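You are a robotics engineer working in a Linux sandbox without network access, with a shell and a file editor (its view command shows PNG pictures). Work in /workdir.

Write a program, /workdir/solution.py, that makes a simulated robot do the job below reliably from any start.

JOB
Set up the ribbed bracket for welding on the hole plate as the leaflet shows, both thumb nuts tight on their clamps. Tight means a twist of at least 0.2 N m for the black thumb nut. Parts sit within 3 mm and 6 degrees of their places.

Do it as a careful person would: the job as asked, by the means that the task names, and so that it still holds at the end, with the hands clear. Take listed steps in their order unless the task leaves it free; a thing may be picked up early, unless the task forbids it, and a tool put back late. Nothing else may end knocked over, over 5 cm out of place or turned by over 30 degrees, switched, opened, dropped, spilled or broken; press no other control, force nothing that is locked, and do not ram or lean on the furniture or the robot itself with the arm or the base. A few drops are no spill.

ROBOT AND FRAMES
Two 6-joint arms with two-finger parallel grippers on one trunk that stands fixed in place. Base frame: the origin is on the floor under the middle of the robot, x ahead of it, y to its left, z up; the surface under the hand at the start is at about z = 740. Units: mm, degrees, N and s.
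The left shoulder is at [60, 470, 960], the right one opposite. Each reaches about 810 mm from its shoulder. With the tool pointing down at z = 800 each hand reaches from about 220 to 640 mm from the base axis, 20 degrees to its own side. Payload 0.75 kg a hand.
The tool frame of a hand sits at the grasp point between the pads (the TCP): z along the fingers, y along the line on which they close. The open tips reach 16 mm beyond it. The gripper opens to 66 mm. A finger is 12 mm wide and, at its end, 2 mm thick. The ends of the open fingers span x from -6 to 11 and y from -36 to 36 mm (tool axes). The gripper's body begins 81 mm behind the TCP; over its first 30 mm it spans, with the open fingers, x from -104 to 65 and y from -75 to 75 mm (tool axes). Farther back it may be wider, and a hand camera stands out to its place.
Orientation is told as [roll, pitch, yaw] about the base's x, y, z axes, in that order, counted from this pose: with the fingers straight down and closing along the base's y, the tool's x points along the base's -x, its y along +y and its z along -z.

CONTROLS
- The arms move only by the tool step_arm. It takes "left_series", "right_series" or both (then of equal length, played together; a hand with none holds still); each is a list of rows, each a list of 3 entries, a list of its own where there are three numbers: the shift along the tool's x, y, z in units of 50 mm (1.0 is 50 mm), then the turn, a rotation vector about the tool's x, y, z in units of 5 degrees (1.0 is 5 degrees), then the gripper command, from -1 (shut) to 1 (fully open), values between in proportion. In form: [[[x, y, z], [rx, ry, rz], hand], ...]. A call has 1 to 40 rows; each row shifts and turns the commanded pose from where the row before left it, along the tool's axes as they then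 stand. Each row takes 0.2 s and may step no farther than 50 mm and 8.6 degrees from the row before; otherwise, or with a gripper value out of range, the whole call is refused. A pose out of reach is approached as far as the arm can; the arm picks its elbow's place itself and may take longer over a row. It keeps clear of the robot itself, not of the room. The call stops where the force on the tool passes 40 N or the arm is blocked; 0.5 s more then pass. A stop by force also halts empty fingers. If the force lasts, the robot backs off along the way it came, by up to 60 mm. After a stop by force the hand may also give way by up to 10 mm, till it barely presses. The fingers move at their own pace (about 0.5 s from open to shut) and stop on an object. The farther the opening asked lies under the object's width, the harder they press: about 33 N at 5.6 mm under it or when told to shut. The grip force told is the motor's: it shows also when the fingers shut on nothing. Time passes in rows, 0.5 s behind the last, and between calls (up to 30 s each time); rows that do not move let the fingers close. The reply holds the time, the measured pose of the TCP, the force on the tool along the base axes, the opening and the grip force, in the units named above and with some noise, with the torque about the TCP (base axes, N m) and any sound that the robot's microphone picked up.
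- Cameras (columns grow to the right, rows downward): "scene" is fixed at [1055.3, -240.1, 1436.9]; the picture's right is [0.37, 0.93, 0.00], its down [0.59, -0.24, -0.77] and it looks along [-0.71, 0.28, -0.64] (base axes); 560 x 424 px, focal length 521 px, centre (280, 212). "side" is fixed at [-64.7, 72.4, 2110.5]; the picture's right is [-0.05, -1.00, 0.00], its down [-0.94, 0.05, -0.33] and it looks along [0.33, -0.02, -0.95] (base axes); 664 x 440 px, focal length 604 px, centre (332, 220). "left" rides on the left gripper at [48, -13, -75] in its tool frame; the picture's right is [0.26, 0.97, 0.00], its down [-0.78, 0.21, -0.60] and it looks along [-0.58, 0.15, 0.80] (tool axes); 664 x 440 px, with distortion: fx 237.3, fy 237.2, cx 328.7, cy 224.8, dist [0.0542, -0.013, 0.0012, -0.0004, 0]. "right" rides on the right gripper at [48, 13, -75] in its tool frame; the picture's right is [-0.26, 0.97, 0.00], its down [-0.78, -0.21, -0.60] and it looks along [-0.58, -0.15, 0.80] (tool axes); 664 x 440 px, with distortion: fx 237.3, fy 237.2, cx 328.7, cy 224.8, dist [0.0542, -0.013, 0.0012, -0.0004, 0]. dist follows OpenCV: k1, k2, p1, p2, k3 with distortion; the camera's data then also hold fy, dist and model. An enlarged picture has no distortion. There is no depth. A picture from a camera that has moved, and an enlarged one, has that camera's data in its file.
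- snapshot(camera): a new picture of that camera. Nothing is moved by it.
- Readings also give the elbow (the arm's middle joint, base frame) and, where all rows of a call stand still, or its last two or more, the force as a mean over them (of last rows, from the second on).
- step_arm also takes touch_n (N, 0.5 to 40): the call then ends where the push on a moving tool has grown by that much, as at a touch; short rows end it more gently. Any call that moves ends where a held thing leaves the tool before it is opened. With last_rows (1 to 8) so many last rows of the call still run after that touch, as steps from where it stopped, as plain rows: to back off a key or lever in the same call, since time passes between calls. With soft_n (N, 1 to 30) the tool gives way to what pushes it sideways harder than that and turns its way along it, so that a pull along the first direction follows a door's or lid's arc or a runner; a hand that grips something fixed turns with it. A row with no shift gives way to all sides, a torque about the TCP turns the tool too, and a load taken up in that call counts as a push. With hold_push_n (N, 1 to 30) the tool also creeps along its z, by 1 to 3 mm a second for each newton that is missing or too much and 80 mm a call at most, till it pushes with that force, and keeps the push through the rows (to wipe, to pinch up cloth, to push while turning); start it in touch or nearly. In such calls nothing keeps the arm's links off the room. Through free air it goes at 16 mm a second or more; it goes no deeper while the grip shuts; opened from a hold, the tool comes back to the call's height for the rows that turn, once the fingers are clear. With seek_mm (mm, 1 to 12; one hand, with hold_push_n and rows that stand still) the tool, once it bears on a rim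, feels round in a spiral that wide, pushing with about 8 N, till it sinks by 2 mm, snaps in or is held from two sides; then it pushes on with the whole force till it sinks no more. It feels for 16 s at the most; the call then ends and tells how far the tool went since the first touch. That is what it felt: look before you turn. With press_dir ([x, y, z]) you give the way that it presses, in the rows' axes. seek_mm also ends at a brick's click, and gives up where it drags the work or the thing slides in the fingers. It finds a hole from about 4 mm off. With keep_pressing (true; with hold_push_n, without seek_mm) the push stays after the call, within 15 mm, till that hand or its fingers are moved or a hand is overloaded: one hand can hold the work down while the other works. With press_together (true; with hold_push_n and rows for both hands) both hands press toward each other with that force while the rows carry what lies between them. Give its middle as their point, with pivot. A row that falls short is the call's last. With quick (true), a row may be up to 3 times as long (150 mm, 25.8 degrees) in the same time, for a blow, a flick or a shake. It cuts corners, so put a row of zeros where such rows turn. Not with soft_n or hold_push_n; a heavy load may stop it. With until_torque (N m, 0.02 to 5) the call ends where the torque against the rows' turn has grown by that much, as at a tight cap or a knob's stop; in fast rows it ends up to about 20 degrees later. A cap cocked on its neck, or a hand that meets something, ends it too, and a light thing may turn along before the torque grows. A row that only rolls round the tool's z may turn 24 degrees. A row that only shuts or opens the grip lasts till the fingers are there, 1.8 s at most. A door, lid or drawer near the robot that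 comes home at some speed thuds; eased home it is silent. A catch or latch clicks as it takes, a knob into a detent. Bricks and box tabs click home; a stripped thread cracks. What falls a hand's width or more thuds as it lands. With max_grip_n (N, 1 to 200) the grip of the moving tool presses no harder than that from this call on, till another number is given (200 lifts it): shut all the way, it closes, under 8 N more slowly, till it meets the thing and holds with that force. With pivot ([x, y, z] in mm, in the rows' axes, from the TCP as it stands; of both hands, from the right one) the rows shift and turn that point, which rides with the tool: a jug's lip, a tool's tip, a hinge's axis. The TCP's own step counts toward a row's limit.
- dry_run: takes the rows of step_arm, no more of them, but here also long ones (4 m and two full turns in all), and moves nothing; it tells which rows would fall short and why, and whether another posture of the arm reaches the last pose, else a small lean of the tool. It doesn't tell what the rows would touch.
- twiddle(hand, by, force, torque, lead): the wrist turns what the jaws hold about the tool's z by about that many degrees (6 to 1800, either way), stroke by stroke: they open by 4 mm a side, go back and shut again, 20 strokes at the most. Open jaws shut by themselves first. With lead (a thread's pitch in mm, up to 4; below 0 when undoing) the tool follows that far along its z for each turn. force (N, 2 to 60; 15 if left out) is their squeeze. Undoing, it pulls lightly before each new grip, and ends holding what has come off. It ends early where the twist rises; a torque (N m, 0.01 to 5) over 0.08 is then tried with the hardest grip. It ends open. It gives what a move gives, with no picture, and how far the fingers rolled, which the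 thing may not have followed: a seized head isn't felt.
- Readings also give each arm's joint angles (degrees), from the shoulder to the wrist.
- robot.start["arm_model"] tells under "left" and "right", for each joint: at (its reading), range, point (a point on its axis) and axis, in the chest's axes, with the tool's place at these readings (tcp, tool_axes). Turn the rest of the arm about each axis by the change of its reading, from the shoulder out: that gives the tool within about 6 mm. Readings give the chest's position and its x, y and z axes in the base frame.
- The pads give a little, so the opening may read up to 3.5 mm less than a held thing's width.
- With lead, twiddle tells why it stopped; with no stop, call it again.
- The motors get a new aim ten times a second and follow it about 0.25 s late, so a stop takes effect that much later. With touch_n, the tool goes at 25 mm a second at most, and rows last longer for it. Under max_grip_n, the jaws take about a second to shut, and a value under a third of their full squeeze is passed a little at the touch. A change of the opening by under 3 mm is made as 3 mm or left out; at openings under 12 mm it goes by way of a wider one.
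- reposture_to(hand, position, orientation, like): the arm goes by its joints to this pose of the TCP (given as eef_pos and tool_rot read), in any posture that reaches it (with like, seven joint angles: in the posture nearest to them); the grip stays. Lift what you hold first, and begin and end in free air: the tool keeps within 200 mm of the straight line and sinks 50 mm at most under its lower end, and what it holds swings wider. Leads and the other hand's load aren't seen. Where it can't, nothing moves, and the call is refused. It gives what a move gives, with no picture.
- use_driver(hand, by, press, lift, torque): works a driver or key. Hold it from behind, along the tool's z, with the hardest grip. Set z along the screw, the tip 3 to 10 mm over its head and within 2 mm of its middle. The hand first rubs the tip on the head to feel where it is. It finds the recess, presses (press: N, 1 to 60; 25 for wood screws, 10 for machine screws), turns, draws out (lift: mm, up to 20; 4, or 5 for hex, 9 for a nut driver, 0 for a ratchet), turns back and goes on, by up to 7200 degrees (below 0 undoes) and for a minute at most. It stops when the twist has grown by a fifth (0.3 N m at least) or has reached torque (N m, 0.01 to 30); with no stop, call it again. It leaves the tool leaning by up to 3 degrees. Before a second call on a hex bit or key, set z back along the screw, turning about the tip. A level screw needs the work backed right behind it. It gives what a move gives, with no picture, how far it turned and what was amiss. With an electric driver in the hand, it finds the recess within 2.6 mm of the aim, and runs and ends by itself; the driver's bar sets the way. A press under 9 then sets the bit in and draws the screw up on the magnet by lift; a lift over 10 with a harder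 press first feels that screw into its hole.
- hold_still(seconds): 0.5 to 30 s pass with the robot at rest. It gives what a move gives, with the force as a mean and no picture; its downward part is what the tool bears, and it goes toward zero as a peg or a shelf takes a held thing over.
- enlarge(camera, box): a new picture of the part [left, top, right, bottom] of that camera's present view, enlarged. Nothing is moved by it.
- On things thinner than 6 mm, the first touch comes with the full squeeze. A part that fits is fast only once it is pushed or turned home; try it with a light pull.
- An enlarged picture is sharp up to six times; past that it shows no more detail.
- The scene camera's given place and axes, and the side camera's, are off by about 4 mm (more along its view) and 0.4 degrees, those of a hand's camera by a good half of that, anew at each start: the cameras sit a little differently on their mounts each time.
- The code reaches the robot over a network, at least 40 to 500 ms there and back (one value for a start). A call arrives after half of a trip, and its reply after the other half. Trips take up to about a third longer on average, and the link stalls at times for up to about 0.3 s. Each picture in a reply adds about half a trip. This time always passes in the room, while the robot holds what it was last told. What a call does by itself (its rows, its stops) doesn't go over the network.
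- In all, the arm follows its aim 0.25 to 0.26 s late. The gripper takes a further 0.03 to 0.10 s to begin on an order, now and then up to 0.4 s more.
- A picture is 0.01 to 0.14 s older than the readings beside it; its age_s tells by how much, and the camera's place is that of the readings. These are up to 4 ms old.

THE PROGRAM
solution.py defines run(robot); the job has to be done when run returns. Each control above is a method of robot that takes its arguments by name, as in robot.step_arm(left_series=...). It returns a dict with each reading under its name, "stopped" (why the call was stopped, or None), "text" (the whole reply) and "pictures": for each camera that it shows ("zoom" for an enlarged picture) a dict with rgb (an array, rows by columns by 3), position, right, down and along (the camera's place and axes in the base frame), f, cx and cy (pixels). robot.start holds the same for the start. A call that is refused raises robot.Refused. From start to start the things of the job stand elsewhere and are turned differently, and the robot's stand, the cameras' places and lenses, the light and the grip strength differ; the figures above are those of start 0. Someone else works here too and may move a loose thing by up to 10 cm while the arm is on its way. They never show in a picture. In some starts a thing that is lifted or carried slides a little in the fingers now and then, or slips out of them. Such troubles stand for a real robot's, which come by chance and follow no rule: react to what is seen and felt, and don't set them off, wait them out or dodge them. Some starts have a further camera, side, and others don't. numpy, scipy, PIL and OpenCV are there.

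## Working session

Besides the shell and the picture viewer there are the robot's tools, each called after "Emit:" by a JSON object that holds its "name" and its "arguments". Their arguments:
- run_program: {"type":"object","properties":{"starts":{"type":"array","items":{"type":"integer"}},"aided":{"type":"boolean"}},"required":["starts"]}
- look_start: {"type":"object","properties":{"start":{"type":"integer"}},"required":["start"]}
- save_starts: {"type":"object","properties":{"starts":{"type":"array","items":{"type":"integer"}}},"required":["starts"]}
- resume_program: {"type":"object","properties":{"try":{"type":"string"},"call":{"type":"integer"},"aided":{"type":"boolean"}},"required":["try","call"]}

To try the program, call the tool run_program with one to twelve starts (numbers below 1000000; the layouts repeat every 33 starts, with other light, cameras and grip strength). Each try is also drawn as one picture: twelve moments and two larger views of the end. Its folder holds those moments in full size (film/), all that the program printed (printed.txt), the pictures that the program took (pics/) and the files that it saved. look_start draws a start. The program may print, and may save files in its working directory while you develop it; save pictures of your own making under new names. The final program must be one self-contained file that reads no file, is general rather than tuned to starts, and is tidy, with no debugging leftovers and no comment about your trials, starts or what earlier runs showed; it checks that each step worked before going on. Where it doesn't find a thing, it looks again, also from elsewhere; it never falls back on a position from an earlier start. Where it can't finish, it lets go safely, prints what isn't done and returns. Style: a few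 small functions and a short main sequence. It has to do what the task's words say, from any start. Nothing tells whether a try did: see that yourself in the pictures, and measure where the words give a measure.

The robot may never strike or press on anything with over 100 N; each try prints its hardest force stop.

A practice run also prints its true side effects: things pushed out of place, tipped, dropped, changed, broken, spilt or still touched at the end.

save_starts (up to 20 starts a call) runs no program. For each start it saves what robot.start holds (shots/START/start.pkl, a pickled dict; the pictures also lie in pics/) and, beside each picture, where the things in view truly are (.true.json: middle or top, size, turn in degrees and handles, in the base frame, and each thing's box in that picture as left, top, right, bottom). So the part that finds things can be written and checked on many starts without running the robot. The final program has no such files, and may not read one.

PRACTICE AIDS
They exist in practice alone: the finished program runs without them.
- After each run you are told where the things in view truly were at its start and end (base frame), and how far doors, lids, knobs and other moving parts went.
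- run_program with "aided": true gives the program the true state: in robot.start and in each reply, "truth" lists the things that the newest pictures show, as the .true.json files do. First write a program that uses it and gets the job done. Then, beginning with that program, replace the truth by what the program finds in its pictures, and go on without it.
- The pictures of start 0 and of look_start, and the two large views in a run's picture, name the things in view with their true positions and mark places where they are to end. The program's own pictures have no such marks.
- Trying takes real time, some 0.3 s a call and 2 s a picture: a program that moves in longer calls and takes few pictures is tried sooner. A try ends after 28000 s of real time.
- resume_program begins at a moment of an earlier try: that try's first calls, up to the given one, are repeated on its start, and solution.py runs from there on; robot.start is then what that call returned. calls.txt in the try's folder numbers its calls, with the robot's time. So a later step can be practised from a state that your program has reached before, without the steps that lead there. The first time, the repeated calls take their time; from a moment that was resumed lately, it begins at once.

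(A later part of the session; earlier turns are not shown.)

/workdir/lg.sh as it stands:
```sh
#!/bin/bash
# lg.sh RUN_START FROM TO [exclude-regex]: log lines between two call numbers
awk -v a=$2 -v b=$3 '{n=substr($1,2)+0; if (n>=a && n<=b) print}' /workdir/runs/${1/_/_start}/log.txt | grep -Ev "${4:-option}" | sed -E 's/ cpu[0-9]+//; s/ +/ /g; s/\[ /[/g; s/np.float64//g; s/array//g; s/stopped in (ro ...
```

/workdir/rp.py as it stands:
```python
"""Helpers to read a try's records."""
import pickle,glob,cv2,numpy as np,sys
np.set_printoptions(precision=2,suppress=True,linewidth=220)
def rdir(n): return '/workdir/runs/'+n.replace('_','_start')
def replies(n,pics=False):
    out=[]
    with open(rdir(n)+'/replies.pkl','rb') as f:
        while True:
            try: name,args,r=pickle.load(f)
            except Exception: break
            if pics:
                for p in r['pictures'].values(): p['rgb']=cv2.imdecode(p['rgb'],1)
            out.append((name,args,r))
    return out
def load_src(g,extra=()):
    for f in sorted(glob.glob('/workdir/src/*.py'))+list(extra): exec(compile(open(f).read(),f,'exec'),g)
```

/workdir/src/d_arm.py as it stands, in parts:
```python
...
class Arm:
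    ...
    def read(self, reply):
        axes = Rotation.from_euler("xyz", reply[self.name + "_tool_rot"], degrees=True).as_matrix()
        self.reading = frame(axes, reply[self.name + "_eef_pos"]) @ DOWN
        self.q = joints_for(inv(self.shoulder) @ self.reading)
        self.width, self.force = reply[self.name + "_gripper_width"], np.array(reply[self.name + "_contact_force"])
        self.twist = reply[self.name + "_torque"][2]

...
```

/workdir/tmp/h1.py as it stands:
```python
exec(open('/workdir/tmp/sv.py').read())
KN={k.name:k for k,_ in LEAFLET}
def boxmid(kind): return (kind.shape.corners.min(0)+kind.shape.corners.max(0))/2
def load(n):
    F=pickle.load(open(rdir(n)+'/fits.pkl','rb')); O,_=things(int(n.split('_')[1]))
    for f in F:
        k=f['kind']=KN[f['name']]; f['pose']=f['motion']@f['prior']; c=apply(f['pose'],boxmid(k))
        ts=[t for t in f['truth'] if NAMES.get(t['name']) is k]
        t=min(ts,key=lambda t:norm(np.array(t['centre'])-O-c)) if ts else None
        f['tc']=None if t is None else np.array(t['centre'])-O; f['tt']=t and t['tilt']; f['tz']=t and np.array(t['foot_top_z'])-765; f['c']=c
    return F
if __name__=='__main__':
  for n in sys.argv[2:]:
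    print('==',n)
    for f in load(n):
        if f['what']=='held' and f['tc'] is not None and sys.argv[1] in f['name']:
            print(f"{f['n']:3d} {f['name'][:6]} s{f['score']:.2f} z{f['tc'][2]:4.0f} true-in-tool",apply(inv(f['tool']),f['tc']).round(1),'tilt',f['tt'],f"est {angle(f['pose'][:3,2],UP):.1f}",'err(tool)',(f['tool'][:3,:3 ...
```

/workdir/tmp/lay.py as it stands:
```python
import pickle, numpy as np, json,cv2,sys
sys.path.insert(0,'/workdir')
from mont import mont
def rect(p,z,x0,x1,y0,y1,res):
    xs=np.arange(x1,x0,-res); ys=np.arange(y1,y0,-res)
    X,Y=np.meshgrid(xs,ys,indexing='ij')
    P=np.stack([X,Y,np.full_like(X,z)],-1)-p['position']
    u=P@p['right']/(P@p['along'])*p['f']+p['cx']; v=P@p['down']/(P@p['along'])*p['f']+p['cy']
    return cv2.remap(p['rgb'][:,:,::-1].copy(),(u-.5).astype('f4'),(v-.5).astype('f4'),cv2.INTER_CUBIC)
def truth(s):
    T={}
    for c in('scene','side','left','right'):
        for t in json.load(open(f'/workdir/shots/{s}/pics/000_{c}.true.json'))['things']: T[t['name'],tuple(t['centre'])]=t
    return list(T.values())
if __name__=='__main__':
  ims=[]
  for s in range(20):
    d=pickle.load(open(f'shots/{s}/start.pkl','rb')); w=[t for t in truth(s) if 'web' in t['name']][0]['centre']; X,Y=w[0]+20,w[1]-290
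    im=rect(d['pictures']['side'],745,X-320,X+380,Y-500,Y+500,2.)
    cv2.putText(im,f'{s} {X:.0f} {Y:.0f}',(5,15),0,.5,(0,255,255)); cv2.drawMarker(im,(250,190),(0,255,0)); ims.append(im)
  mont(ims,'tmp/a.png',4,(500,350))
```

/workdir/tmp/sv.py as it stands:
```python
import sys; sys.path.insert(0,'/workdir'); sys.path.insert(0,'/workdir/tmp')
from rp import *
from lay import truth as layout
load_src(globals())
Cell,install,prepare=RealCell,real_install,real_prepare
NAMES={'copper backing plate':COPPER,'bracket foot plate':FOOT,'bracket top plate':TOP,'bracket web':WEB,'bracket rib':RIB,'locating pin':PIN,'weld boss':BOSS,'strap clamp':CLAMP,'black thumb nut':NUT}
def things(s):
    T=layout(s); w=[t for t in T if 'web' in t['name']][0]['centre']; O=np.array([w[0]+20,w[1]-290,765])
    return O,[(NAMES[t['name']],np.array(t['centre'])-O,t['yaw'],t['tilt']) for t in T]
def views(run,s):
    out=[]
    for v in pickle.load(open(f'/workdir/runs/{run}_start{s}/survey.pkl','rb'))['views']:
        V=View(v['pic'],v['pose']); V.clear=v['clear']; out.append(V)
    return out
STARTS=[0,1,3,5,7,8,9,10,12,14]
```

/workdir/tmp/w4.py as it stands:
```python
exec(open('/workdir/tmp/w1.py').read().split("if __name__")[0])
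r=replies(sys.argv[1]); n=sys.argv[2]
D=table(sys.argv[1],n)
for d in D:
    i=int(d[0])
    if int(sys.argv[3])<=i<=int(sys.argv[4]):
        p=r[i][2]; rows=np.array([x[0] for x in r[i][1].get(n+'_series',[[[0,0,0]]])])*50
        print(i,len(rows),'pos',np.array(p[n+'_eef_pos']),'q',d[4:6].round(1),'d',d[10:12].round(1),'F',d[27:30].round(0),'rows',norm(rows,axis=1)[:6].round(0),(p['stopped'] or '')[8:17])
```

View /workdir/tmp/a.png

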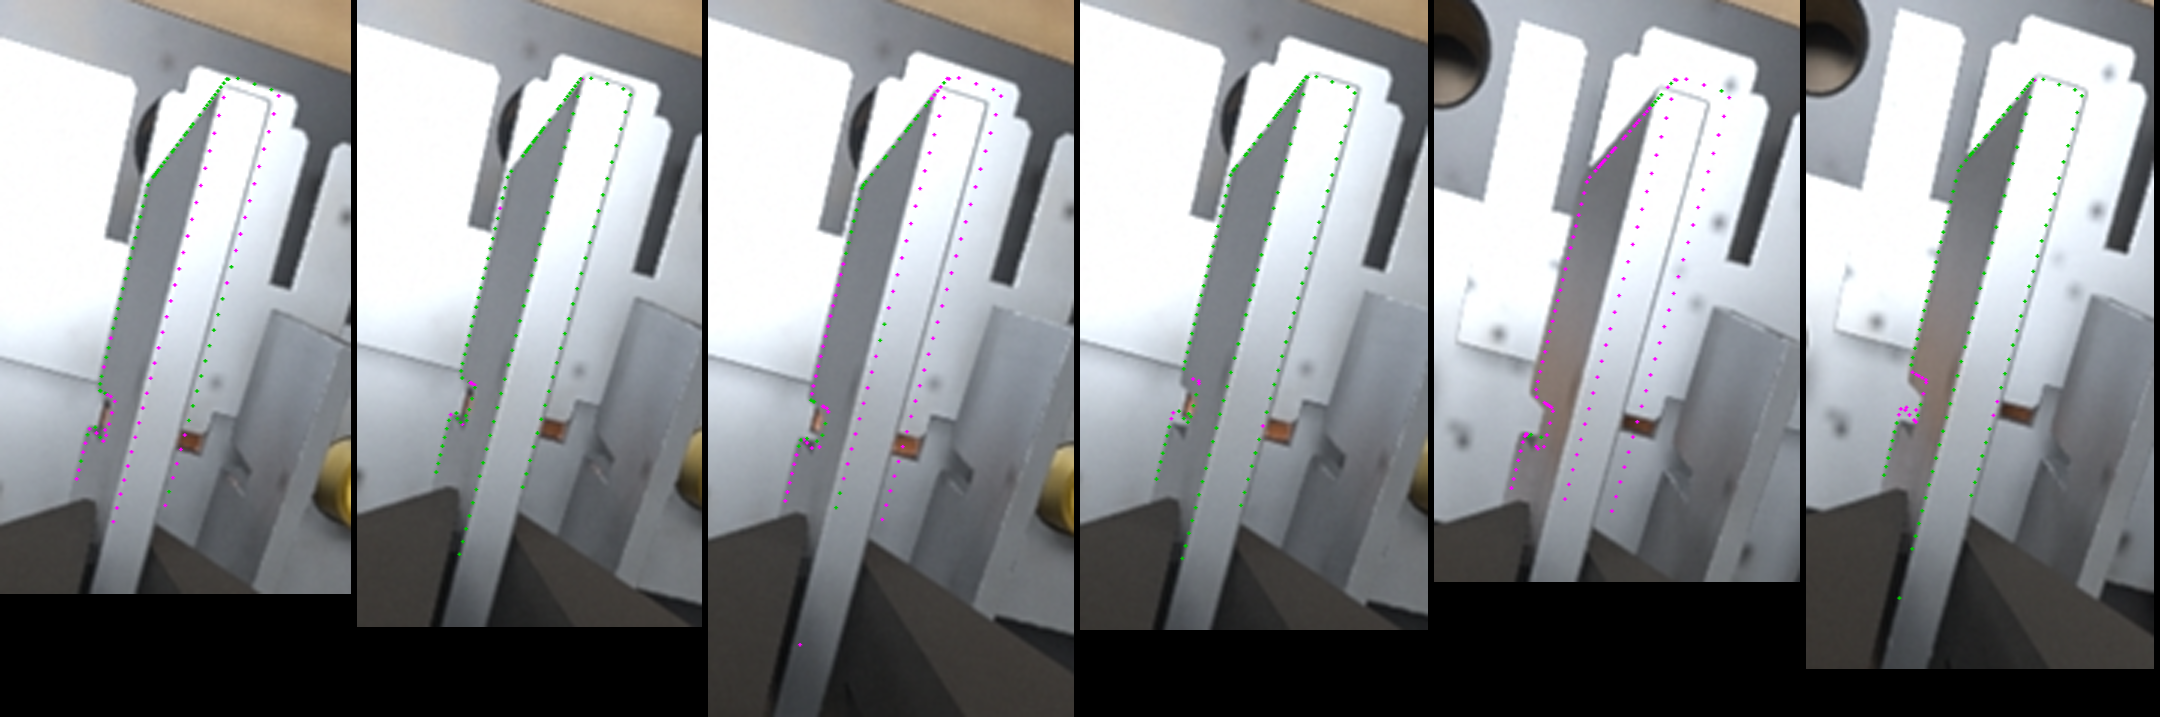

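```bash
cd /workdir; export OMP_NUM_THREADS=1; R="024_4 024_5 024_6 024_7 024_8 024_9 024_12 024_17"; for k in plate clamp web; do python3 tmp/h1.py $k $R | sed 's/true-in-tool//; s/  */ /g' | awk '{ if ($1=="==") {printf "\n%s: ", $2} else print "  "$0 }' | head -75; done
```

```text
024_4:    39 copper s0.73 z 23 [ 2.6 0.4 13.4] tilt 0 est 0.5 err(tool) [-0.4 -0.5 -0.6]
   41 copper s0.78 z 46 [ 2.9 -0.4 13.2] tilt 0 est 0.5 err(tool) [-0.1 0.3 -0.1]
   43 copper s0.84 z 31 [ 2.1 0.5 12.9] tilt 1 est 0.5 err(tool) [ 0.6 -0.5 0.2]
   45 copper s0.88 z 6 [ 3. 0.3 12.9] tilt 1 est 0.5 err(tool) [ 0.1 -0.4 0.3]
   49 foot p s0.71 z 23 [10.4 -0.4 13.1] tilt 0 est 0.4 err(tool) [-0.9 0.2 -0.9]
   51 foot p s0.69 z 36 [ 7.7 0.2 18.8] tilt 3 est 3.2 err(tool) [ 0.6 -0.3 0.1]
   53 foot p s0.75 z 32 [ 7.8 0. 18.8] tilt 0 est 0.5 err(tool) [ 0.3 -0.1 0.1]
   55 foot p s0.82 z 7 [ 8.3 -0.3 18.2] tilt 0 est 0.3 err(tool) [0.1 0.2 0.8]

024_5:    38 copper s0.80 z 23 [ 2.9 -1. 12.4] tilt 0 est 0.4 err(tool) [-0.7 0.8 -0.1]
   40 copper s0.78 z 45 [ 2.8 0.1 12.5] tilt 0 est 0.5 err(tool) [ 0.4 -0.3 0.1]
   42 copper s0.83 z 33 [ 2.6 0.4 12.5] tilt 0 est 0.3 err(tool) [ 0.4 -0.6 -0.1]
   44 copper s0.89 z 7 [ 3.7 0.3 12.1] tilt 0 est 0.3 err(tool) [-0.5 -0.4 0.5]
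   48 foot p s0.67 z 23 [ 0.4 0.5 10.2] tilt 0 est 0.4 err(tool) [ 0.4 -0.7 -0.3]
   50 foot p s0.69 z 44 [1.2 0.1 9.9] tilt 0 est 0.6 err(tool) [ 0.1 -0.2 -0. ]
   52 foot p s0.70 z 35 [ 1.5 -0.3 9.6] tilt 1 est 0.4 err(tool) [-0.3 0.2 0.2]

024_6:    37 copper s0.77 z 24 [ 3.2 -0.1 12.6] tilt 0 est 0.2 err(tool) [-0.8 -0.1 -0. ]
   39 copper s0.78 z 45 [ 1.7 0.5 15.2] tilt 1 est 2.4 err(tool) [ 0.9 -0.7 -0.1]
   41 copper s0.82 z 33 [ 2.2 -0.2 15.1] tilt 1 est 1.2 err(tool) [0.2 0.1 0.3]
   43 copper s0.77 z 45 [ 2.6 -0.2 15.2] tilt 1 est 1.2 err(tool) [-0.1 -0. 0. ]
   45 copper s0.83 z 33 [ 2.4 -0.1 15.1] tilt 1 est 0.6 err(tool) [-0.1 -0.1 0.2]
   47 copper s0.88 z 3 [ 2.6 -0.4 15.9] tilt 0 est 0.6 err(tool) [ 0.1 0.2 -0.5]
   51 foot p s0.67 z 22 [2.5 0.6 9.4] tilt 0 est 0.3 err(tool) [ 0. -0.8 -0.1]
   53 foot p s0.69 z 44 [2.4 0.2 9.1] tilt 0 est 0.1 err(tool) [ 0.3 -0.3 0. ]
   55 foot p s0.71 z 33 [2.3 0.3 9.1] tilt 0 est 0.1 err(tool) [ 0.4 -0.5 -0. ]
   57 foot p s0.76 z 12 [ 2.6 -0.4 9.9] tilt 0 est 0.0 err(tool) [ 0.1 0.3 -0.8]

024_7:    38 copper s0.76 z 22 [ 3. -0.2 14.4] tilt 0 est 0.5 err(tool) [-1.1 0. -0.6]
   40 copper s0.80 z 46 [ 2.8 -0.1 13.7] tilt 0 est 0.2 err(tool) [-0.4 0. 0.2]
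   42 copper s0.84 z 34 [ 2.5 0.4 14.1] tilt 0 est 0.3 err(tool) [ 0.2 -0.5 -0.2]
   44 copper s0.87 z 5 [ 2.5 0.5 13.5] tilt 0 est 0.3 err(tool) [ 0.3 -0.6 0.5]
   48 foot p s0.71 z 23 [ 8.2 0.4 13.7] tilt 0 est 0.4 err(tool) [-0.5 -0.6 0. ]
   50 foot p s0.71 z 45 [ 8.3 -0.2 13.4] tilt 1 est 0.7 err(tool) [-0.1 0.1 0.2]
   52 foot p s0.74 z 32 [ 8.3 -0.1 13.8] tilt 0 est 0.3 err(tool) [-0.3 0. -0.1]

024_8:    37 copper s0.82 z 24 [14. -0. 16.9] tilt 0 est 0.7 err(tool) [ 0.1 -0.2 0.2]
   38 copper s0.85 z 95 [16. 0.9 16.8] tilt 0 est 0.3 err(tool) [-2. -1.1 0.5]
   40 copper s0.78 z 96 [16. -0. 19.7] tilt 0 est 0.5 err(tool) [-0.5 -0.1 -0.1]
   42 copper s0.84 z 40 [14.7 0.4 23.2] tilt 5 est 4.9 err(tool) [-0.7 -0.5 -0.5]
   44 copper s0.84 z 35 [14.5 0.2 22.9] tilt 1 est 0.4 err(tool) [-0.6 -0.3 -0. ]
   46 copper s0.89 z 4 [13.9 -0.1 22.9] tilt 1 est 0.3 err(tool) [ 0.2 0.1 -0.1]
   50 foot p s0.70 z 25 [15.9 0.5 16.5] tilt 0 est 0.4 err(tool) [ 0. -0.7 0.1]
   51 foot p s0.72 z 96 [18. 0.9 16. ] tilt 0 est 0.3 err(tool) [-2. -1.1 0.7]
   53 foot p s0.65 z 98 [13.9 0.5 16.9] tilt 0 est 0.5 err(tool) [ 0.3 -0.4 0. ]
   55 foot p s0.69 z 44 [14.7 0.1 17.5] tilt 0 est 0.3 err(tool) [-0.1 -0. -0.7]
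   57 foot p s0.70 z 34 [14.3 -0.3 17. ] tilt 1 est 0.3 err(tool) [ 0.4 0.4 -0.2]
   59 foot p s0.71 z 11 [14.4 0.5 18.1] tilt 3 est 2.5 err(tool) [-0.1 -0.4 -0.8]

024_9:    39 copper s0.79 z 23 [ 4.1 0.5 13.3] tilt 0 est 0.2 err(tool) [-0.6 -0.7 0. ]
   41 copper s0.80 z 46 [ 3.6 0.1 12.7] tilt 1 est 0.6 err(tool) [ 0.3 -0.3 0.8]
   43 copper s0.83 z 36 [ 3.5 -0.1 13. ] tilt 0 est 0.2 err(tool) [ 0.3 -0.1 0.4]
   45 copper s0.89 z 6 [ 3.7 0.5 13. ] tilt 1 est 1.0 err(tool) [ 0.4 -0.7 0.4]
   49 foot p s0.70 z 22 [2.3 0.9 9.1] tilt 0 est 0.0 err(tool) [-0.3 -1.1 0.3]
   51 foot p s0.70 z 44 [1.9 0.4 9.5] tilt 0 est 0.1 err(tool) [ 0.5 -0.6 -0.3]
   53 foot p s0.73 z 35 [2.4 0.1 9.1] tilt 0 est 0.1 err(tool) [-0. -0.3 0.1]
   55 foot p s0.78 z 13 [2.2 0.3 8.9] tilt 0 est 0.5 err(tool) [ 0.2 -0.5 0.3]
  340 top pl s0.67 z 23 [ 4.9 -0.2 9.8] tilt 1 est 1.0 err(tool) [-0.6 0. -0.6]
  342 top pl s0.65 z 76 [ 2.4 0.1 12.5] tilt 0 est 0.5 err(tool) [ 0.4 -0.1 -0.5]
  344 top pl s0.66 z 70 [ 2.8 0.3 12.6] tilt 0 est 0.2 err(tool) [ 0. -0.3 -0.5]
  346 top pl s0.65 z 79 [ 2.5 -0.5 11.9] tilt 0 est 0.4 err(tool) [0.3 0.5 0.1]
  348 top pl s0.65 z 71 [ 2.1 -0.1 12.2] tilt 0 est 0.2 err(tool) [ 0.7 0.1 -0.2]
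  350 top pl s0.65 z 78 [ 2.3 0.2 11.7] tilt 1 est 0.8 err(tool) [ 0.4 -0.3 0.4]
  352 top pl s0.66 z 74 [ 2.4 0.2 12.4] tilt 0 est 0.1 err(tool) [ 0.5 -0.2 -0.4]
  354 top pl s0.67 z 79 [ 2.9 0.3 11.9] tilt 1 est 1.5 err(tool) [-0.1 -0.3 0.2]
  356 top pl s0.65 z 70 [ 2.6 0.1 12.2] tilt 0 est 0.1 err(tool) [ 0.2 -0.2 -0.1]
  358 top pl s0.67 z 83 [ 2.2 -0.4 12.2] tilt 2 est 2.4 err(tool) [ 0.5 0.3 -0.2]
  360 top pl s0.65 z 72 [ 2.4 -0.2 12.6] tilt 0 est 0.2 err(tool) [ 0.4 0.1 -0.5]
  362 top pl s0.66 z 62 [ 2.1 -0.4 12.2] tilt 6 est 5.8 err(tool) [ 0.7 0.3 -0.1]
  364 top pl s0.65 z 75 [ 3.1 -0.2 12.3] tilt 1 est 0.6 err(tool) [-0.3 0.1 -0.2]
  366 top pl s0.66 z 70 [ 2.4 0.1 11.8] tilt 0 est 0.3 err(tool) [ 0.3 -0.2 0.3]
  368 top pl s0.69 z 63 [ 2.4 0. 11.5] tilt 5 est 5.0 err(tool) [ 0.1 -0.2 0.6]
  370 top pl s0.68 z 75 [ 2.9 -0.1 12.2] tilt 1 est 0.5 err(tool) [-0.5 -0.1 0. ]
  372 top pl s0.66 z 71 [ 2.3 -0.2 12. ] tilt 0 est 0.3 err(tool) [0.3 0. 0.1]

024_4:    59 strap s0.74 z 20 [ 4.8 -0.1 17.2] tilt 5 est 4.4 err(tool) [-0.2 0.1 1. ]
   61 strap s0.74 z 41 [ 5.2 0.3 18.7] tilt 1 est 0.9 err(tool) [-0.5 -0.7 -0.6]
   63 strap s0.71 z 35 [ 4.9 -0.3 18.4] tilt 1 est 0.5 err(tool) [-0.1 0.1 -0.3]
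   65 strap s0.80 z 11 [ 4.6 -0.2 17.9] tilt 1 est 0.2 err(tool) [0.1 0.2 0.1]
   69 strap s0.72 z 16 [ 2.7 1.3 18.2] tilt 11 est 10.9 err(tool) [-0.8 -1.3 0.1]

024_5: 
024_6:    61 strap s0.61 z 16 [ 5.9 -0.7 16.9] tilt 11 est 11.1 err(tool) [-0.7 0.5 0.6]
   62 strap s0.62 z 16 [ 5.9 -0.7 16.9] tilt 11 est 11.1 err(tool) [-0.7 0.5 0.6]
   64 strap s0.63 z 45 [ 5.2 -0.2 18.4] tilt 1 est 1.1 err(tool) [ 0.2 0. -1. ]
   66 strap s0.64 z 36 [ 5.1 0.6 17.4] tilt 1 est 0.3 err(tool) [ 0.3 -0.7 0. ]
   68 strap s0.72 z 11 [ 5.7 -0.2 17.4] tilt 1 est 0.7 err(tool) [-0.5 0.1 0.4]
   72 strap s0.65 z 16 [ 2.4 0.8 17.5] tilt 11 est 11.2 err(tool) [-0.9 -0.7 0.2]
   74 strap s0.61 z 18 [ 1.9 0.1 18.5] tilt 11 est 9.4 err(tool) [-0.5 -0. 0.9]
   75 strap s0.61 z 18 [ 1.9 0.1 18.5] tilt 11 est 9.4 err(tool) [-0.5 -0. 0.9]
   77 strap s0.70 z 46 [ 1.9 -0.1 19.1] tilt 2 est 2.4 err(tool) [-0.4 -0. -0.7]
   79 strap s0.72 z 33 [ 1.5 0.6 19. ] tilt 0 est 0.2 err(tool) [ 0.1 -0.7 -0.6]
   81 strap s0.81 z 11 [ 1.6 0.1 18.2] tilt 0 est 0.3 err(tool) [ 0.1 -0.2 0.1]

024_7: 
024_8:    63 strap s0.62 z 17 [ 0.8 0.4 18.3] tilt 11 est 11.4 err(tool) [-0.3 -0.3 0.4]
   64 strap s0.62 z 17 [ 0.8 0.4 18.3] tilt 11 est 11.4 err(tool) [-0.3 -0.3 0.4]
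   66 strap s0.59 z 17 [ 3.2 0.1 16.2] tilt 11 est 7.7 err(tool) [-0.9 -0.6 1.1]
   67 strap s0.61 z 17 [ 3.2 0.1 16.2] tilt 11 est 11.0 err(tool) [-0.7 -0.2 0.5]
   69 strap s0.69 z 47 [ 2.5 -0.1 17. ] tilt 4 est 2.2 err(tool) [-0.2 -0.2 0.1]
   71 strap s0.69 z 34 [ 2.6 0.1 17. ] tilt 2 est 0.7 err(tool) [-0.2 -0.3 0.1]
   73 strap s0.74 z 11 [ 2. 0.3 16.8] tilt 1 est 0.3 err(tool) [ 0.4 -0.5 0.2]
   77 strap s0.63 z 16 [ 3.5 0.7 18.4] tilt 11 est 11.5 err(tool) [ 0.3 -0.7 -0.4]
   79 strap s0.57 z 44 [ 4. -0.3 18.1] tilt 0 est 1.6 err(tool) [-0.4 0.1 -1.1]
   80 strap s0.66 z 44 [ 4. -0.3 18.1] tilt 0 est 0.9 err(tool) [-1.1 0.2 -0.6]
   82 strap s0.51 z 35 [ 3.4 -0. 18.2] tilt 1 est 3.1 err(tool) [-0. -0.4 -1.8]
   83 strap s0.50 z 35 [ 3.4 -0. 18.2] tilt 1 est 8.0 err(tool) [-0.3 -1.4 -4. ]
   85 strap s0.77 z 11 [ 3.9 -0.5 17.8] tilt 1 est 0.4 err(tool) [-0.5 0.4 0.1]

024_9:    59 strap s0.65 z 17 [ 9.8 -0.1 15.2] tilt 12 est 12.1 err(tool) [-0.2 -0.1 0.6]
   61 strap s0.61 z 16 [ 1.9 0. 18.1] tilt 11 est 11.2 err(tool) [-0.8 -0. 0.1]
   62 strap s0.61 z 16 [ 1.9 0. 18.1] tilt 11 est 11.2 err(tool) [-0.8 -0. 0.1]
   64 strap s0.64 z 45 [ 1. -0. 18.7] tilt 0 est 1.0 err(tool) [ 0.1 0.1 -0.9]
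   66 strap s0.64 z 36 [ 0.9 -0.6 18.3] tilt 1 est 1.8 err(tool) [0.2 0.6 0.2]
   68 strap s0.70 z 11 [ 0.6 0.3 18. ] tilt 1 est 1.8 err(tool) [ 0.6 -0.1 -0.3]
   72 strap s0.61 z 20 [ 1.4 0.6 18.4] tilt 1 est 0.9 err(tool) [-0.7 -0.6 -0.2]
   73 strap s0.64 z 20 [ 1.4 0.6 18.4] tilt 1 est 0.9 err(tool) [-0.7 -0.6 -0.2]
   75 strap s0.63 z 44 [ 1.1 0.7 17.8] tilt 0 est 0.8 err(tool) [-0.1 -0.8 -0.1]
   77 strap s0.62 z 34 [ 0.9 -0.1 18. ] tilt 1 est 0.2 err(tool) [ 0.1 0.1 -0.2]
   79 strap s0.77 z 11 [ 1.2 -0.2 18.1] tilt 1 est 0.2 err(tool) [-0.1 0.1 -0.5]

024_12:   112 strap s0.65 z 17 [ 4.1 -0.8 19.6] tilt 11 est 12.3 err(tool) [0.1 0.5 0.2]
  114 strap s0.66 z 44 [ 4.5 -0.6 19.5] tilt 2 est 2.5 err(tool) [ 0.4 0.5 -0.6]
  116 strap s0.68 z 35 [ 4.3 -0.1 19.6] tilt 2 est 0.1 err(tool) [ 0.5 -0. -0.7]
  118 strap s0.78 z 11 [ 4.1 -0.1 19.4] tilt 2 est 0.7 err(tool) [ 0.7 -0.2 -0.4]
  122 strap s0.67 z 17 [ 5.3 0.1 18.9] tilt 12 est 12.4 err(tool) [0.3 0.1 0.2]
  124 strap s0.69 z 51 [ 5.7 -0.2 18.6] tilt 1 est 1.7 err(tool) [0.3 0.2 0.2]
  126 strap s0.65 z 33 [ 5.7 -0. 19.1] tilt 1 est 3.1 err(tool) [-0. 0.1 -1.7]
  128 strap s0.78 z 11 [ 5.9 0.1 18.6] tilt 1 est 0.7 err(tool) [-0.2 -0. 0.1]

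024_17:    63 strap s0.61 z 15 [ 3.1 -0.3 18. ] tilt 11 est 10.7 err(tool) [-0.3 0.1 0.8]
   64 strap s0.61 z 15 [ 3.1 -0.3 18. ] tilt 11 est 10.7 err(tool) [-0.3 0.1 0.8]
   66 strap s0.66 z 43 [ 2.6 -0.7 18.6] tilt 1 est 1.3 err(tool) [ 0.3 0.6 -0.4]
   68 strap s0.64 z 35 [ 2.6 -0.4 18. ] tilt 0 est 0.3 err(tool) [0.3 0.3 0.3]
   70 strap s0.77 z 11 [ 2.4 0. 18.2] tilt 0 est 0.1 err(tool) [ 0.5 -0. -0.1]
   74 strap s0.65 z 21 [-0.2 1.1 18.6] tilt 1 est 1.9 err(tool) [-0. -1.1 -0.3]

024_4: 
024_5: 
024_6:   131 web s0.71 z 45 [ 3.3 -0.4 20.5] tilt 1 est 1.0 err(tool) [-0.2 0.4 0.3]
  133 web s0.66 z 52 [ 3.3 -0.5 21.2] tilt 0 est 0.0 err(tool) [-0.2 0.6 -0.3]
  135 web s0.67 z 43 [ 3.2 -0. 21.4] tilt 0 est 0.1 err(tool) [-0.1 0.1 -0.6]
  137 web s0.68 z 34 [ 3.1 -0.6 21. ] tilt 0 est 0.1 err(tool) [-0. 0.7 -0.2]

024_7: 
024_8: 
024_9:   129 web s0.64 z 44 [ 1.8 -0.4 20.3] tilt 1 est 0.9 err(tool) [-0.1 0.7 0.5]
  131 web s0.73 z 55 [ 2.1 0.2 21.3] tilt 0 est 0.2 err(tool) [-0.2 -0. -0.4]
  133 web s0.67 z 43 [ 1.5 0.3 20.8] tilt 1 est 0.8 err(tool) [ 0.1 -0.2 0. ]
  135 web s0.70 z 34 [ 1.3 -0.3 21. ] tilt 0 est 0.2 err(tool) [ 0.3 0.4 -0.2]

024_12: 
024_17: 
```

```bash
cd /workdir; export OMP_NUM_THREADS=1; R="024_4 024_5 024_6 024_7 024_8 024_9 024_12 024_17"; for k in pin nut; do python3 tmp/h1.py $k $R | sed 's/true-in-tool//; s/err(tool)//; s/locati//; s/thumb//; s/  */ /g' | awk '{ if ($1=="==") {printf "\n%s:", $2} else printf " |%s", $0 }' | sed -E 's/ \[[-0-9. ]+\] tilt/ t/g' | cut -c1-1500; done
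```

```text
024_4: | 17 s0.92 z 37 t 1 est 0.9 [ 0.2 -0. 0.7] | 19 s0.78 z 43 t 0 est 0.3 [-0.2 0.6 0.2] | 21 s0.87 z 29 t 0 est 0.2 [ 0.2 0.4 -1. ] | 23 s0.78 z 1 t 0 est 1.9 [ 0.6 -0.5 -1.2] | 27 s0.88 z 36 t 1 est 0.5 [-0.8 0.5 0.4] | 29 s0.88 z 35 t 0 est 0.4 [-0.4 1. 0.8] | 31 s0.89 z 40 t 0 est 0.1 [-0.2 -0.2 -0.2] | 33 s0.90 z 33 t 0 est 0.2 [ 0.2 -0.4 0. ] | 35 s0.85 z 1 t 1 est 1.0 [-0.6 0.1 -0. ]
024_5: | 18 s0.88 z 37 t 1 est 0.8 [-1.5 0.6 0.5] | 20 s0.74 z 44 t 2 est 2.3 [ 0.4 0.3 -0.9] | 22 s0.72 z 34 t 1 est 0.8 [ 0.5 0.4 -0.6] | 24 s0.80 z 1 t 1 est 2.7 [-0.7 1.3 -0.7] | 28 s0.88 z 36 t 1 est 0.8 [0.7 0.3 0.7] | 30 s0.79 z 41 t 0 est 0.4 [-0.4 0.4 0.2] | 32 s0.77 z 31 t 0 est 0.0 [ 0.3 0.5 -0.2] | 34 s0.80 z 1 t 1 est 1.8 [ 0.4 -0.4 -0.5]
024_6: | 17 s0.80 z 38 t 1 est 0.7 [ 0.3 -0.6 0.1] | 19 s0.85 z 42 t 0 est 0.5 [-0.3 -0.6 -0.9] | 21 s0.83 z 31 t 0 est 0.2 [ 0.5 0.6 -0.3] | 23 s0.86 z 1 t 1 est 1.0 [-0.1 -0. -0.7] | 27 s0.88 z 36 t 1 est 0.8 [ 0.6 -0.5 0.2] | 29 s0.83 z 40 t 0 est 0.3 [-0.3 0.2 0.2] | 31 s0.77 z 30 t 0 est 0.1 [-0.1 -0.2 -0.3] | 33 s0.84 z 1 t 0 est 0.5 [ 0.1 0.1 -0.4]
024_7: | 17 s0.81 z 35 t 0 est 0.0 [-0.4 0.1 0.8] | 19 s0.78 z 42 t 0 est 0.1 [-0. -0.1 0.1] | 21 s0.78 z 29 t 0 est 0.2 [ 0.3 -0.1 -0.5] | 23 s0.74 z 1 t 0 est 1.2 [-0.6 0.3 -0.6] | 27 s0.82 z 36 t 0 est 0.1 [ 0.2 0.1 -0.1] | 29 s0.65 z 41 t 0 est 0.1 [ 0.1 -0. -0.3] | 31 s0.61 z 31 t 0 est 0.3 [-0.4 0.3 -0.4] | 32 s0.61 z 31 t 0 est 0.4 [-0.1 0.1 -1. ] | 34 s0.73 z 1 t 0 est 2.2 [ 0.8 -0.5 -0.6]
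024_8: | 17 s0.86 z 33 t 0 est 0.2 [ 0. 0.2 -0.3] | 19 s0.84 z 42 t 0 est 0.4 [ 0.1 -0. -0.1] | 21 s0.86 z 30 t 0 est 0.1 [ 0.2 0.5 -0.7] | 23 s0.80 z 1 t 2 est 1.3 [-0.5 0.1 -0.3] | 27 s0.90 z 36 t 1 est 0.8 [ 0.2 0.7 -0.7] | 29 s0.85 z 39 t 0 est 0.3 [0.1 0. 0. ] | 31 s0.85 z 31 t 0 est 0.3 [-0.4 0.1 -0. ] | 33 s0.87 z 1 t 1 est 0.5 [-0.8 0. 0.3]
024_9: | 18 s0.86 z 36 t 0 est 0.2 [1.3 1.4 1.9] | 20 s0.73 z 44 t 0 est 0.4 [-0.2 0.6 1.1] | 22 s0.76 z 31 t 1 est 0.3 [-0.6 0.1 1.3] | 24 s0.79 z 1 t 1 est 2.2 [-0.5 0.2 -0.1] | 28 s0.79 z 36 t 0 est 0.7 [ 1.7 -0.6 0.9] | 30 s0.76 z 39 t 0 est 0.3 [-0.3 -0.1 -0.2] | 32 s0.74 z 31 t 0 est 0.3 [ 0.4 -0.4 -0.3] | 34 s0.81 z 1 t 0 est 0.6 [ 0.4 -0.2 -1.1]
024_12: | 18 s0.84 z 36 t 1 est 0.9 [-0.7 -0.5 0.3] | 20 s0.83 z 41 t 0 est 0.6 [-0.3 0.4 -0.2] | 22 s0.81 z 31 t 0 est 0.2 [ 0.1 0.2 -0.1] | 24 s0.79 z 1 t 0 est 0.6 [-0.6 -0. -0.1] | 28 s0.88 z 36 t 0 est 0.1 [-0.6 0. 0.1] | 30 s0.79 z 41 t 0 est 0.0 [ 0.2 -0.4 -0.5] | 32 s0.78 z 31 t 0 est 0.1 [ 0.1 -0.3 -1.1] | 34 s0.72 z 1 t 0 est 2.6 [ 2.1 0.1 -1.9] | 36 s0.77 z 32 t 2 est 2.3 [ 0. -0.3 -1.5] | 38 s0.72 z 29 t 0 est 2.8 [ 1.6 -1.3 -2.1] | 40 s0.52 z 35 t 12 est 1.8 [ 6.8 -1.8 0.6] | 41 s0.53 z 35 t 12 est 2.0 [ 7.1 -1.8 0.2] | 43 s0.46 z 29 t 14 est 3.2 [ 9.2 -2.1 -1.9] | 44 s0.66 z 29 t 14 est 18.8 [-1.3 1.2 -1.5] | 46 s0.88 z 35 t 4 est 2.4 [-1.3 1.9 -1.9] | 48 s0.88 z 29 t 6 est 0.8 [-0.6 2.1 -1.8] | 50 s0.89 z 38 t 5 est 0.4 [ 0. 2.4 -1.5] | 52 s0.90 z 30 t 5 est 0.2 [-0.3 2.2 -0.8] | 54 s0.91 z 35 t 5 est 0.8 [ 0.9 1.8 -1.3] | 56 s0.90 z 29 t 5 est 0.3 [ 0.1 1.9 -0.9] | 58 s0.90 z 35 t 5 est 0.5 [ 0.7 1.9 -0.6] | 60 s0.91 z 28 t 4 est 1.6 [ 1.7 2.5 -0.9] | 62 s0.88 z 35 t 6 est 1.5 [ 0.6 1.9 -1.4] | 64 s0.90 z 28 t 5 est 0.8 [ 1.4 2.5 -1.4] | 66 s0.82 z 37 t 1 est 0.8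 [-0.2 -0.4 -0.2] | 68 s0.66 z 42 t 0 est 2.9 [ 2.3 -1. -2. ] | 70 s0.68 z 28 t 3 est 2.9 [ 3.9 -2.3 -2.6] | 72 s0.49 z 33 t 20 est 1.5 [10.6 -2.1 -0.8] | 73 s0.48 z 33 t 20 est 1.4 [10.8 -2.1 -1.3] | 75 s0.44 z 30 t 21 est 1.6 [11.6 -3. -1.9] | 76 s0.46 z 30 t 21 est 1.3 [11.7 -2.9 -2.4] | 78 s0.35 z 35 t 36 est 1.2 [17.8 -4.1 0.8] | 79 s0.45 z 35 t 36 est 23.7 [4.5 0.4 4. ] | 81 s0.69 z 33 t 13 est 5
024_17: | 17 s0.87 z 37 t 1 est 0.9 [0.5 0.4 1.2] | 19 s0.88 z 42 t 0 est 0.4 [-0.3 -0.2 -0.3] | 21 s0.80 z 33 t 0 est 0.2 [ 0.3 -0.2 -0. ] | 23 s0.86 z 3 t 2 est 1.8 [-0.2 0. -0.4] | 25 s0.88 z 35 t 1 est 0.7 [-0.6 0. -0.5] | 27 s0.81 z 32 t 0 est 0.3 [0.1 0. 0.3] | 29 s0.87 z 1 t 1 est 0.6 [-0.6 -0.2 -0.3] | 33 s0.87 z 36 t 1 est 0.6 [-0.7 -0.6 0.4] | 35 s0.80 z 43 t 0 est 0.2 [ 0.1 -0.5 -0.2] | 37 s0.74 z 29 t 0 est 0.1 [-0. 0.5 -0.8] | 39 s0.78 z 1 t 0 est 0.5 [ 0.3 -0. -0.5]

024_4:
024_5:
024_6: | 85 s0.72 z 18 t 0 est 0.7 [ 1.3 1. -1.5] | 87 s0.68 z 48 t 1 est 1.0 [ 1.1 -0.2 -1.8] | 89 s0.70 z 41 t 0 est 0.3 [ 0.4 0.5 -1.6] |107 s0.69 z 17 t 1 est 1.0 [ 2. 0.2 -2.1] |109 s0.72 z 46 t 1 est 0.2 [ 1. -0.5 -1.7] |111 s0.68 z 39 t 1 est 1.4 [ 1.3 -1. -1.8]
024_7:
024_8: | 89 s0.82 z 18 t 0 est 0.8 [ 1. 0.8 -1.4] | 91 s0.81 z 48 t 1 est 0.5 [ 0.2 0.6 -1.1] | 93 s0.80 z 39 t 1 est 0.5 [ 0.2 0.4 -0.7] |135 s0.70 z 17 t 1 est 1.4 [ 1.6 -0.1 -2.3] |137 s0.70 z 49 t 1 est 0.2 [ 0.9 -0.2 -1.3] |139 s0.64 z 40 t 1 est 0.6 [ 1. -0. -1.2]
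024_9: | 83 s0.72 z 17 t 0 est 0.4 [ 0.8 0.6 -2. ] | 85 s0.72 z 49 t 0 est 0.3 [ 0.5 0.3 -1.5] | 87 s0.71 z 41 t 0 est 0.6 [ 0.9 -0.2 -1.2] |109 s0.68 z 19 t 0 est 0.3 [ 0.9 0.4 -2.2] |111 s0.64 z 48 t 0 est 0.6 [ 1.2 -1. -2.4] |113 s0.63 z 38 t 1 est 0.9 [ 0.9 -0.2 -1.3]
024_12: |132 s0.61 z 18 t 0 est 0.5 [ 1.6 0.7 -2.2] |133 s0.63 z 18 t 0 est 0.6 [ 1.6 0.7 -2.3] |135 s0.74 z 49 t 0 est 0.4 [ 0.5 -0.4 -1.4] |137 s0.72 z 40 t 1 est 0.3 [ 0.5 -0.2 -1.4]
024_17:
```

```bash
cd /workdir; export OMP_NUM_THREADS=1; for s in 4 5 6 7 8 9 12 17; do echo -n "$s: "; grep -E "STOPPED.*40 N" runs/024_start$s/log.txt | sed -E 's/^\[([0-9]+).*row ([0-9]+) \((.).*/\1r\2\3/' | tr '\n' ' '; echo; done; python3 - <<'E'
exec(open('/workdir/tmp/sv.py').read())
print([(s,tuple(things(s)[0][:2].astype(int).tolist())) for s in range(20)])
E
./lg.sh 024_5 122 146 "option|register|held" | cut -c1-110; python3 tmp/w4.py 024_5 right 122 146
```

```text
4: 
5: 147r18r 151r6r 154r6r 157r5r 158r3r 159r6r 161r4r 162r6r 163r6r 164r4r 165r3r 166r3r 168r4r 169r5r 170r5r 171r5r 172r3r 173r6r 175r3r 176r4r 177r6r 178r4r 179r4r 180r5r 182r3r 183r6r 184r3r 185r4r 186r4r 187r7r 189r5r 190r3r 191r3r 192r5r 193r3r 194r5r 
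6: 115r2r 116r3r 117r5r 119r5r 120r3r 121r5r 122r3r 123r6r 124r4r 126r3r 127r5r 128r6r 129r4r [131 t253 cpu32] STOPPED reposture_to stopped (right hand): the force on the tool passed its limit at 40 N (the readings are from after the stop); the commanded pose is now the measured one [134 t256 cpu32] STOPPED reposture_to stopped (right hand): the force on the tool passed its limit at 40 N (the readings are from after the stop); the commanded pose is now the measured one 398r6l 
7: 137r16r 138r3r 142r18r 145r6r 148r5r 149r3r 150r3r 152r6r 153r3r 154r3r 155r5r 156r4r 157r5r 159r4r 160r5r 161r3r 162r6r 163r4r 164r3r 166r6r 167r3r 168r5r [170 t344 cpu36] STOPPED reposture_to stopped (right hand): the force on the tool passed its limit at 40 N (the readings are from after the stop); the commanded pose is now the measured one 
8: 529r40l 
9: 
12: 472r14r 
17: 
[(0, (440, 70)), (1, (540, -130)), (2, (540, -30)), (3, (490, 20)), (4, (540, -80)), (5, (440, 70)), (6, (440, 70)), (7, (440, 70)), (8, (540, 70)), (9, (440, 70)), (10, (490, 20)), (11, (540, 20)), (12, (490, 20)), (13, (490, 70)), (14, (590, 70)), (15, (490, 20)), (16, (490, 20)), (17, (440, 20)), (18, (440, 70)), (19, (490, -80))]
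[122 t302] settle right 1 0.62 [0.5 0.39 0.94 0.02 -0.14 -0.12]
[123 t302] settle right 3 0.84 [0.5 0.69 0.74 0. -0.28 -0.18]
[124 t305] sink copper plate 22.00 0 21.55 [0.79 1.08 -0.05 0.3 -0.06 0.01]
[125 t307] sink copper plate 13.33 0 11.67 [0. 0.4 -0.02 0.12 -0.04 0.05]
[126 t309] sink copper plate 4.66 0 4.47 [-0.55 -0.41 0.01 -0.06 0.31 -0.03]
[127 t309] inserted copper plate 0.47 2.33 4.66
[131 t315] confirm copper plate #46 score 0.90 n345 [-0.26 0.65 0.17 -0.31 0.16 0.18]
[131 t315] confirmed copper plate [0.93 0.78] <[0, 0, 2] y90.0 t0>
[131 t315] CHECKPOINT foot plate call 131
[131 t315] plan foot plate 1.69 ('right', 'fit', ([0. , 0. , 2.5]), 56, 30, 30)
[133 t320] close foot plate #47 score 0.68 n623 [-0.25 0.35 0.57 0.26 -0.8 0.07]
[133 t320] settle right 3 7.45 [0.06 -0.81 -29.81 0.09 -0.84 -0.09]
[134 t323] settle right 2 1.02 [1.04 -1.02 0.01 -0.3 -0.28 0.16]
[135 t324] settle right 1 1.01 [1.29 0.62 0.89 0.2 -0.26 -0.04]
[136 t326] settle right 0 0.72 [0.89 0.5 0.79 0.19 -0.17 0.01]
[136 t326] settle right 3 9.68 [0.89 0.5 -14.56 0.19 -0.17 0.01]
[137 t328] settle right 2 1.30 [1.68 0.74 0.06 0.24 -0.35 -0.13]
[138 t329] settle right 1 0.96 [0.54 -1.24 -1.02 -0.4 0.04 -0.18]
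[139 t330] gripped right 55.80 56 [-0.33 1.24 1.01 0.39 -0.04 0.18]
[141 t333] leg foot plate 0.93 fit
[143 t338] settle right 3 4.20 [-0.86 -0.1 -9.6 0.43 -0.47 -0.14]
[144 t341] settle right 2 0.19 [-0.05 -0.08 -0.25 0.01 0.05 0.1 ]
[145 t341] settle right 3 0.34 [-0.14 0.15 -0.19 0.07 0.39 0.12]
[146 t344] sink foot plate 18.00 0 21.71 [1.48 1.42 -0.08 0.75 -0.06 -0.28]
122 2 pos [440.4  59.7 810.2] q [-21.8  40. ] d [-2.3 -1. ] F [-8. -8. -7.] rows [16.  0.] 
124 6 pos [441.8  61.4 800.4] q [-20.7  39.8] d [-1.  0.] F [2. 2. 2.] rows [20.  3.  4.  2.  2.  0.] 
125 5 pos [441.1  60.7 790.5] q [-19.9  40.1] d [-1.  -0.2] F [0. 0. 1.] rows [2. 4. 4. 2. 0.] 
126 5 pos [440.6  59.9 783.3] q [-19.2  40.1] d [-0.8 -0.6] F [-15. -16.   5.] rows [3. 3. 3. 2. 0.] 
128 1 pos [440.6  59.7 783.2] q [-19.2  40.1] d [-1.6 -0.3] F [-4. -4. -2.] rows [6.] 
129 1 pos [440.4  59.6 783.2] q [-19.1  40.1] d [-1.6 -0.2] F [16. 16. -4.] rows [0.] 
130 7 pos [440.1  59.3 826.7] q [-22.9  38.7] d [-3.   0.1] F [ 5.  6. -8.] rows [13.  9. 13. 11.  8.  4.] 
132 14 pos [ 430.6 -245.7  806.4] q [-51.1  98.4] d [-0.4  0.3] F [ 2. -1.  5.] rows [ 5. 15. 27. 40. 40. 40.] 
134 7 pos [ 429.9 -246.   776.2] q [-47.1  99.2] d [-0.5  0.2] F [ 2. -1.  6.] rows [3. 5. 8. 8. 5. 3.] 
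135 2 pos [ 429.6 -247.6  775.3] q [-47.1  99.2] d [-1.2 -0.4] F [-2. -1. -2.] rows [10.  0.] 
136 2 pos [ 430.  -247.5  775.4] q [-47.1  99.2] d [-1.2 -0.4] F [-2. -1. -2.] rows [1. 0.] 
137 5 pos [ 429.3 -247.9  760.6] q [-44.9  99. ] d [-0.4 -0.5] F [-8. -3.  6.] rows [9. 5. 5. 2. 0.] 
138 2 pos [ 430.5 -246.   761.7] q [-44.9  99. ] d [-0.7 -0.4] F [-5. -1.  4.] rows [2. 0.] 
139 1 pos [ 430.7 -246.   761.7] q [-44.9  99. ] d [-0.7 -0.3] F [-4. -2.  4.] rows [0.] 
140 7 pos [ 430.6 -244.5  798. ] q [-50.1  99.1] d [-2.5 -0. ] F [ 12.   5. -14.] rows [17.  6.  9.  9.  8.  3.] 
142 18 pos [441.4  63.5 819.8] q [-21.5  37.3] d [-1.3 -0.4] F [-14. -16.  -0.] rows [12. 17.  9. 13. 22. 33.] 
144 4 pos [440.8  63.4 810.4] q [-21.4  39.2] d [-1.1  0. ] F [-4. -6.  0.] rows [6. 7. 2. 0.] 
146 6 pos [442.3  64.9 803.9] q [-20.5  38.9] d [-0.6 -0.6] F [-19. -20.   7.] rows [4. 3. 4. 3. 1. 0.] 
```

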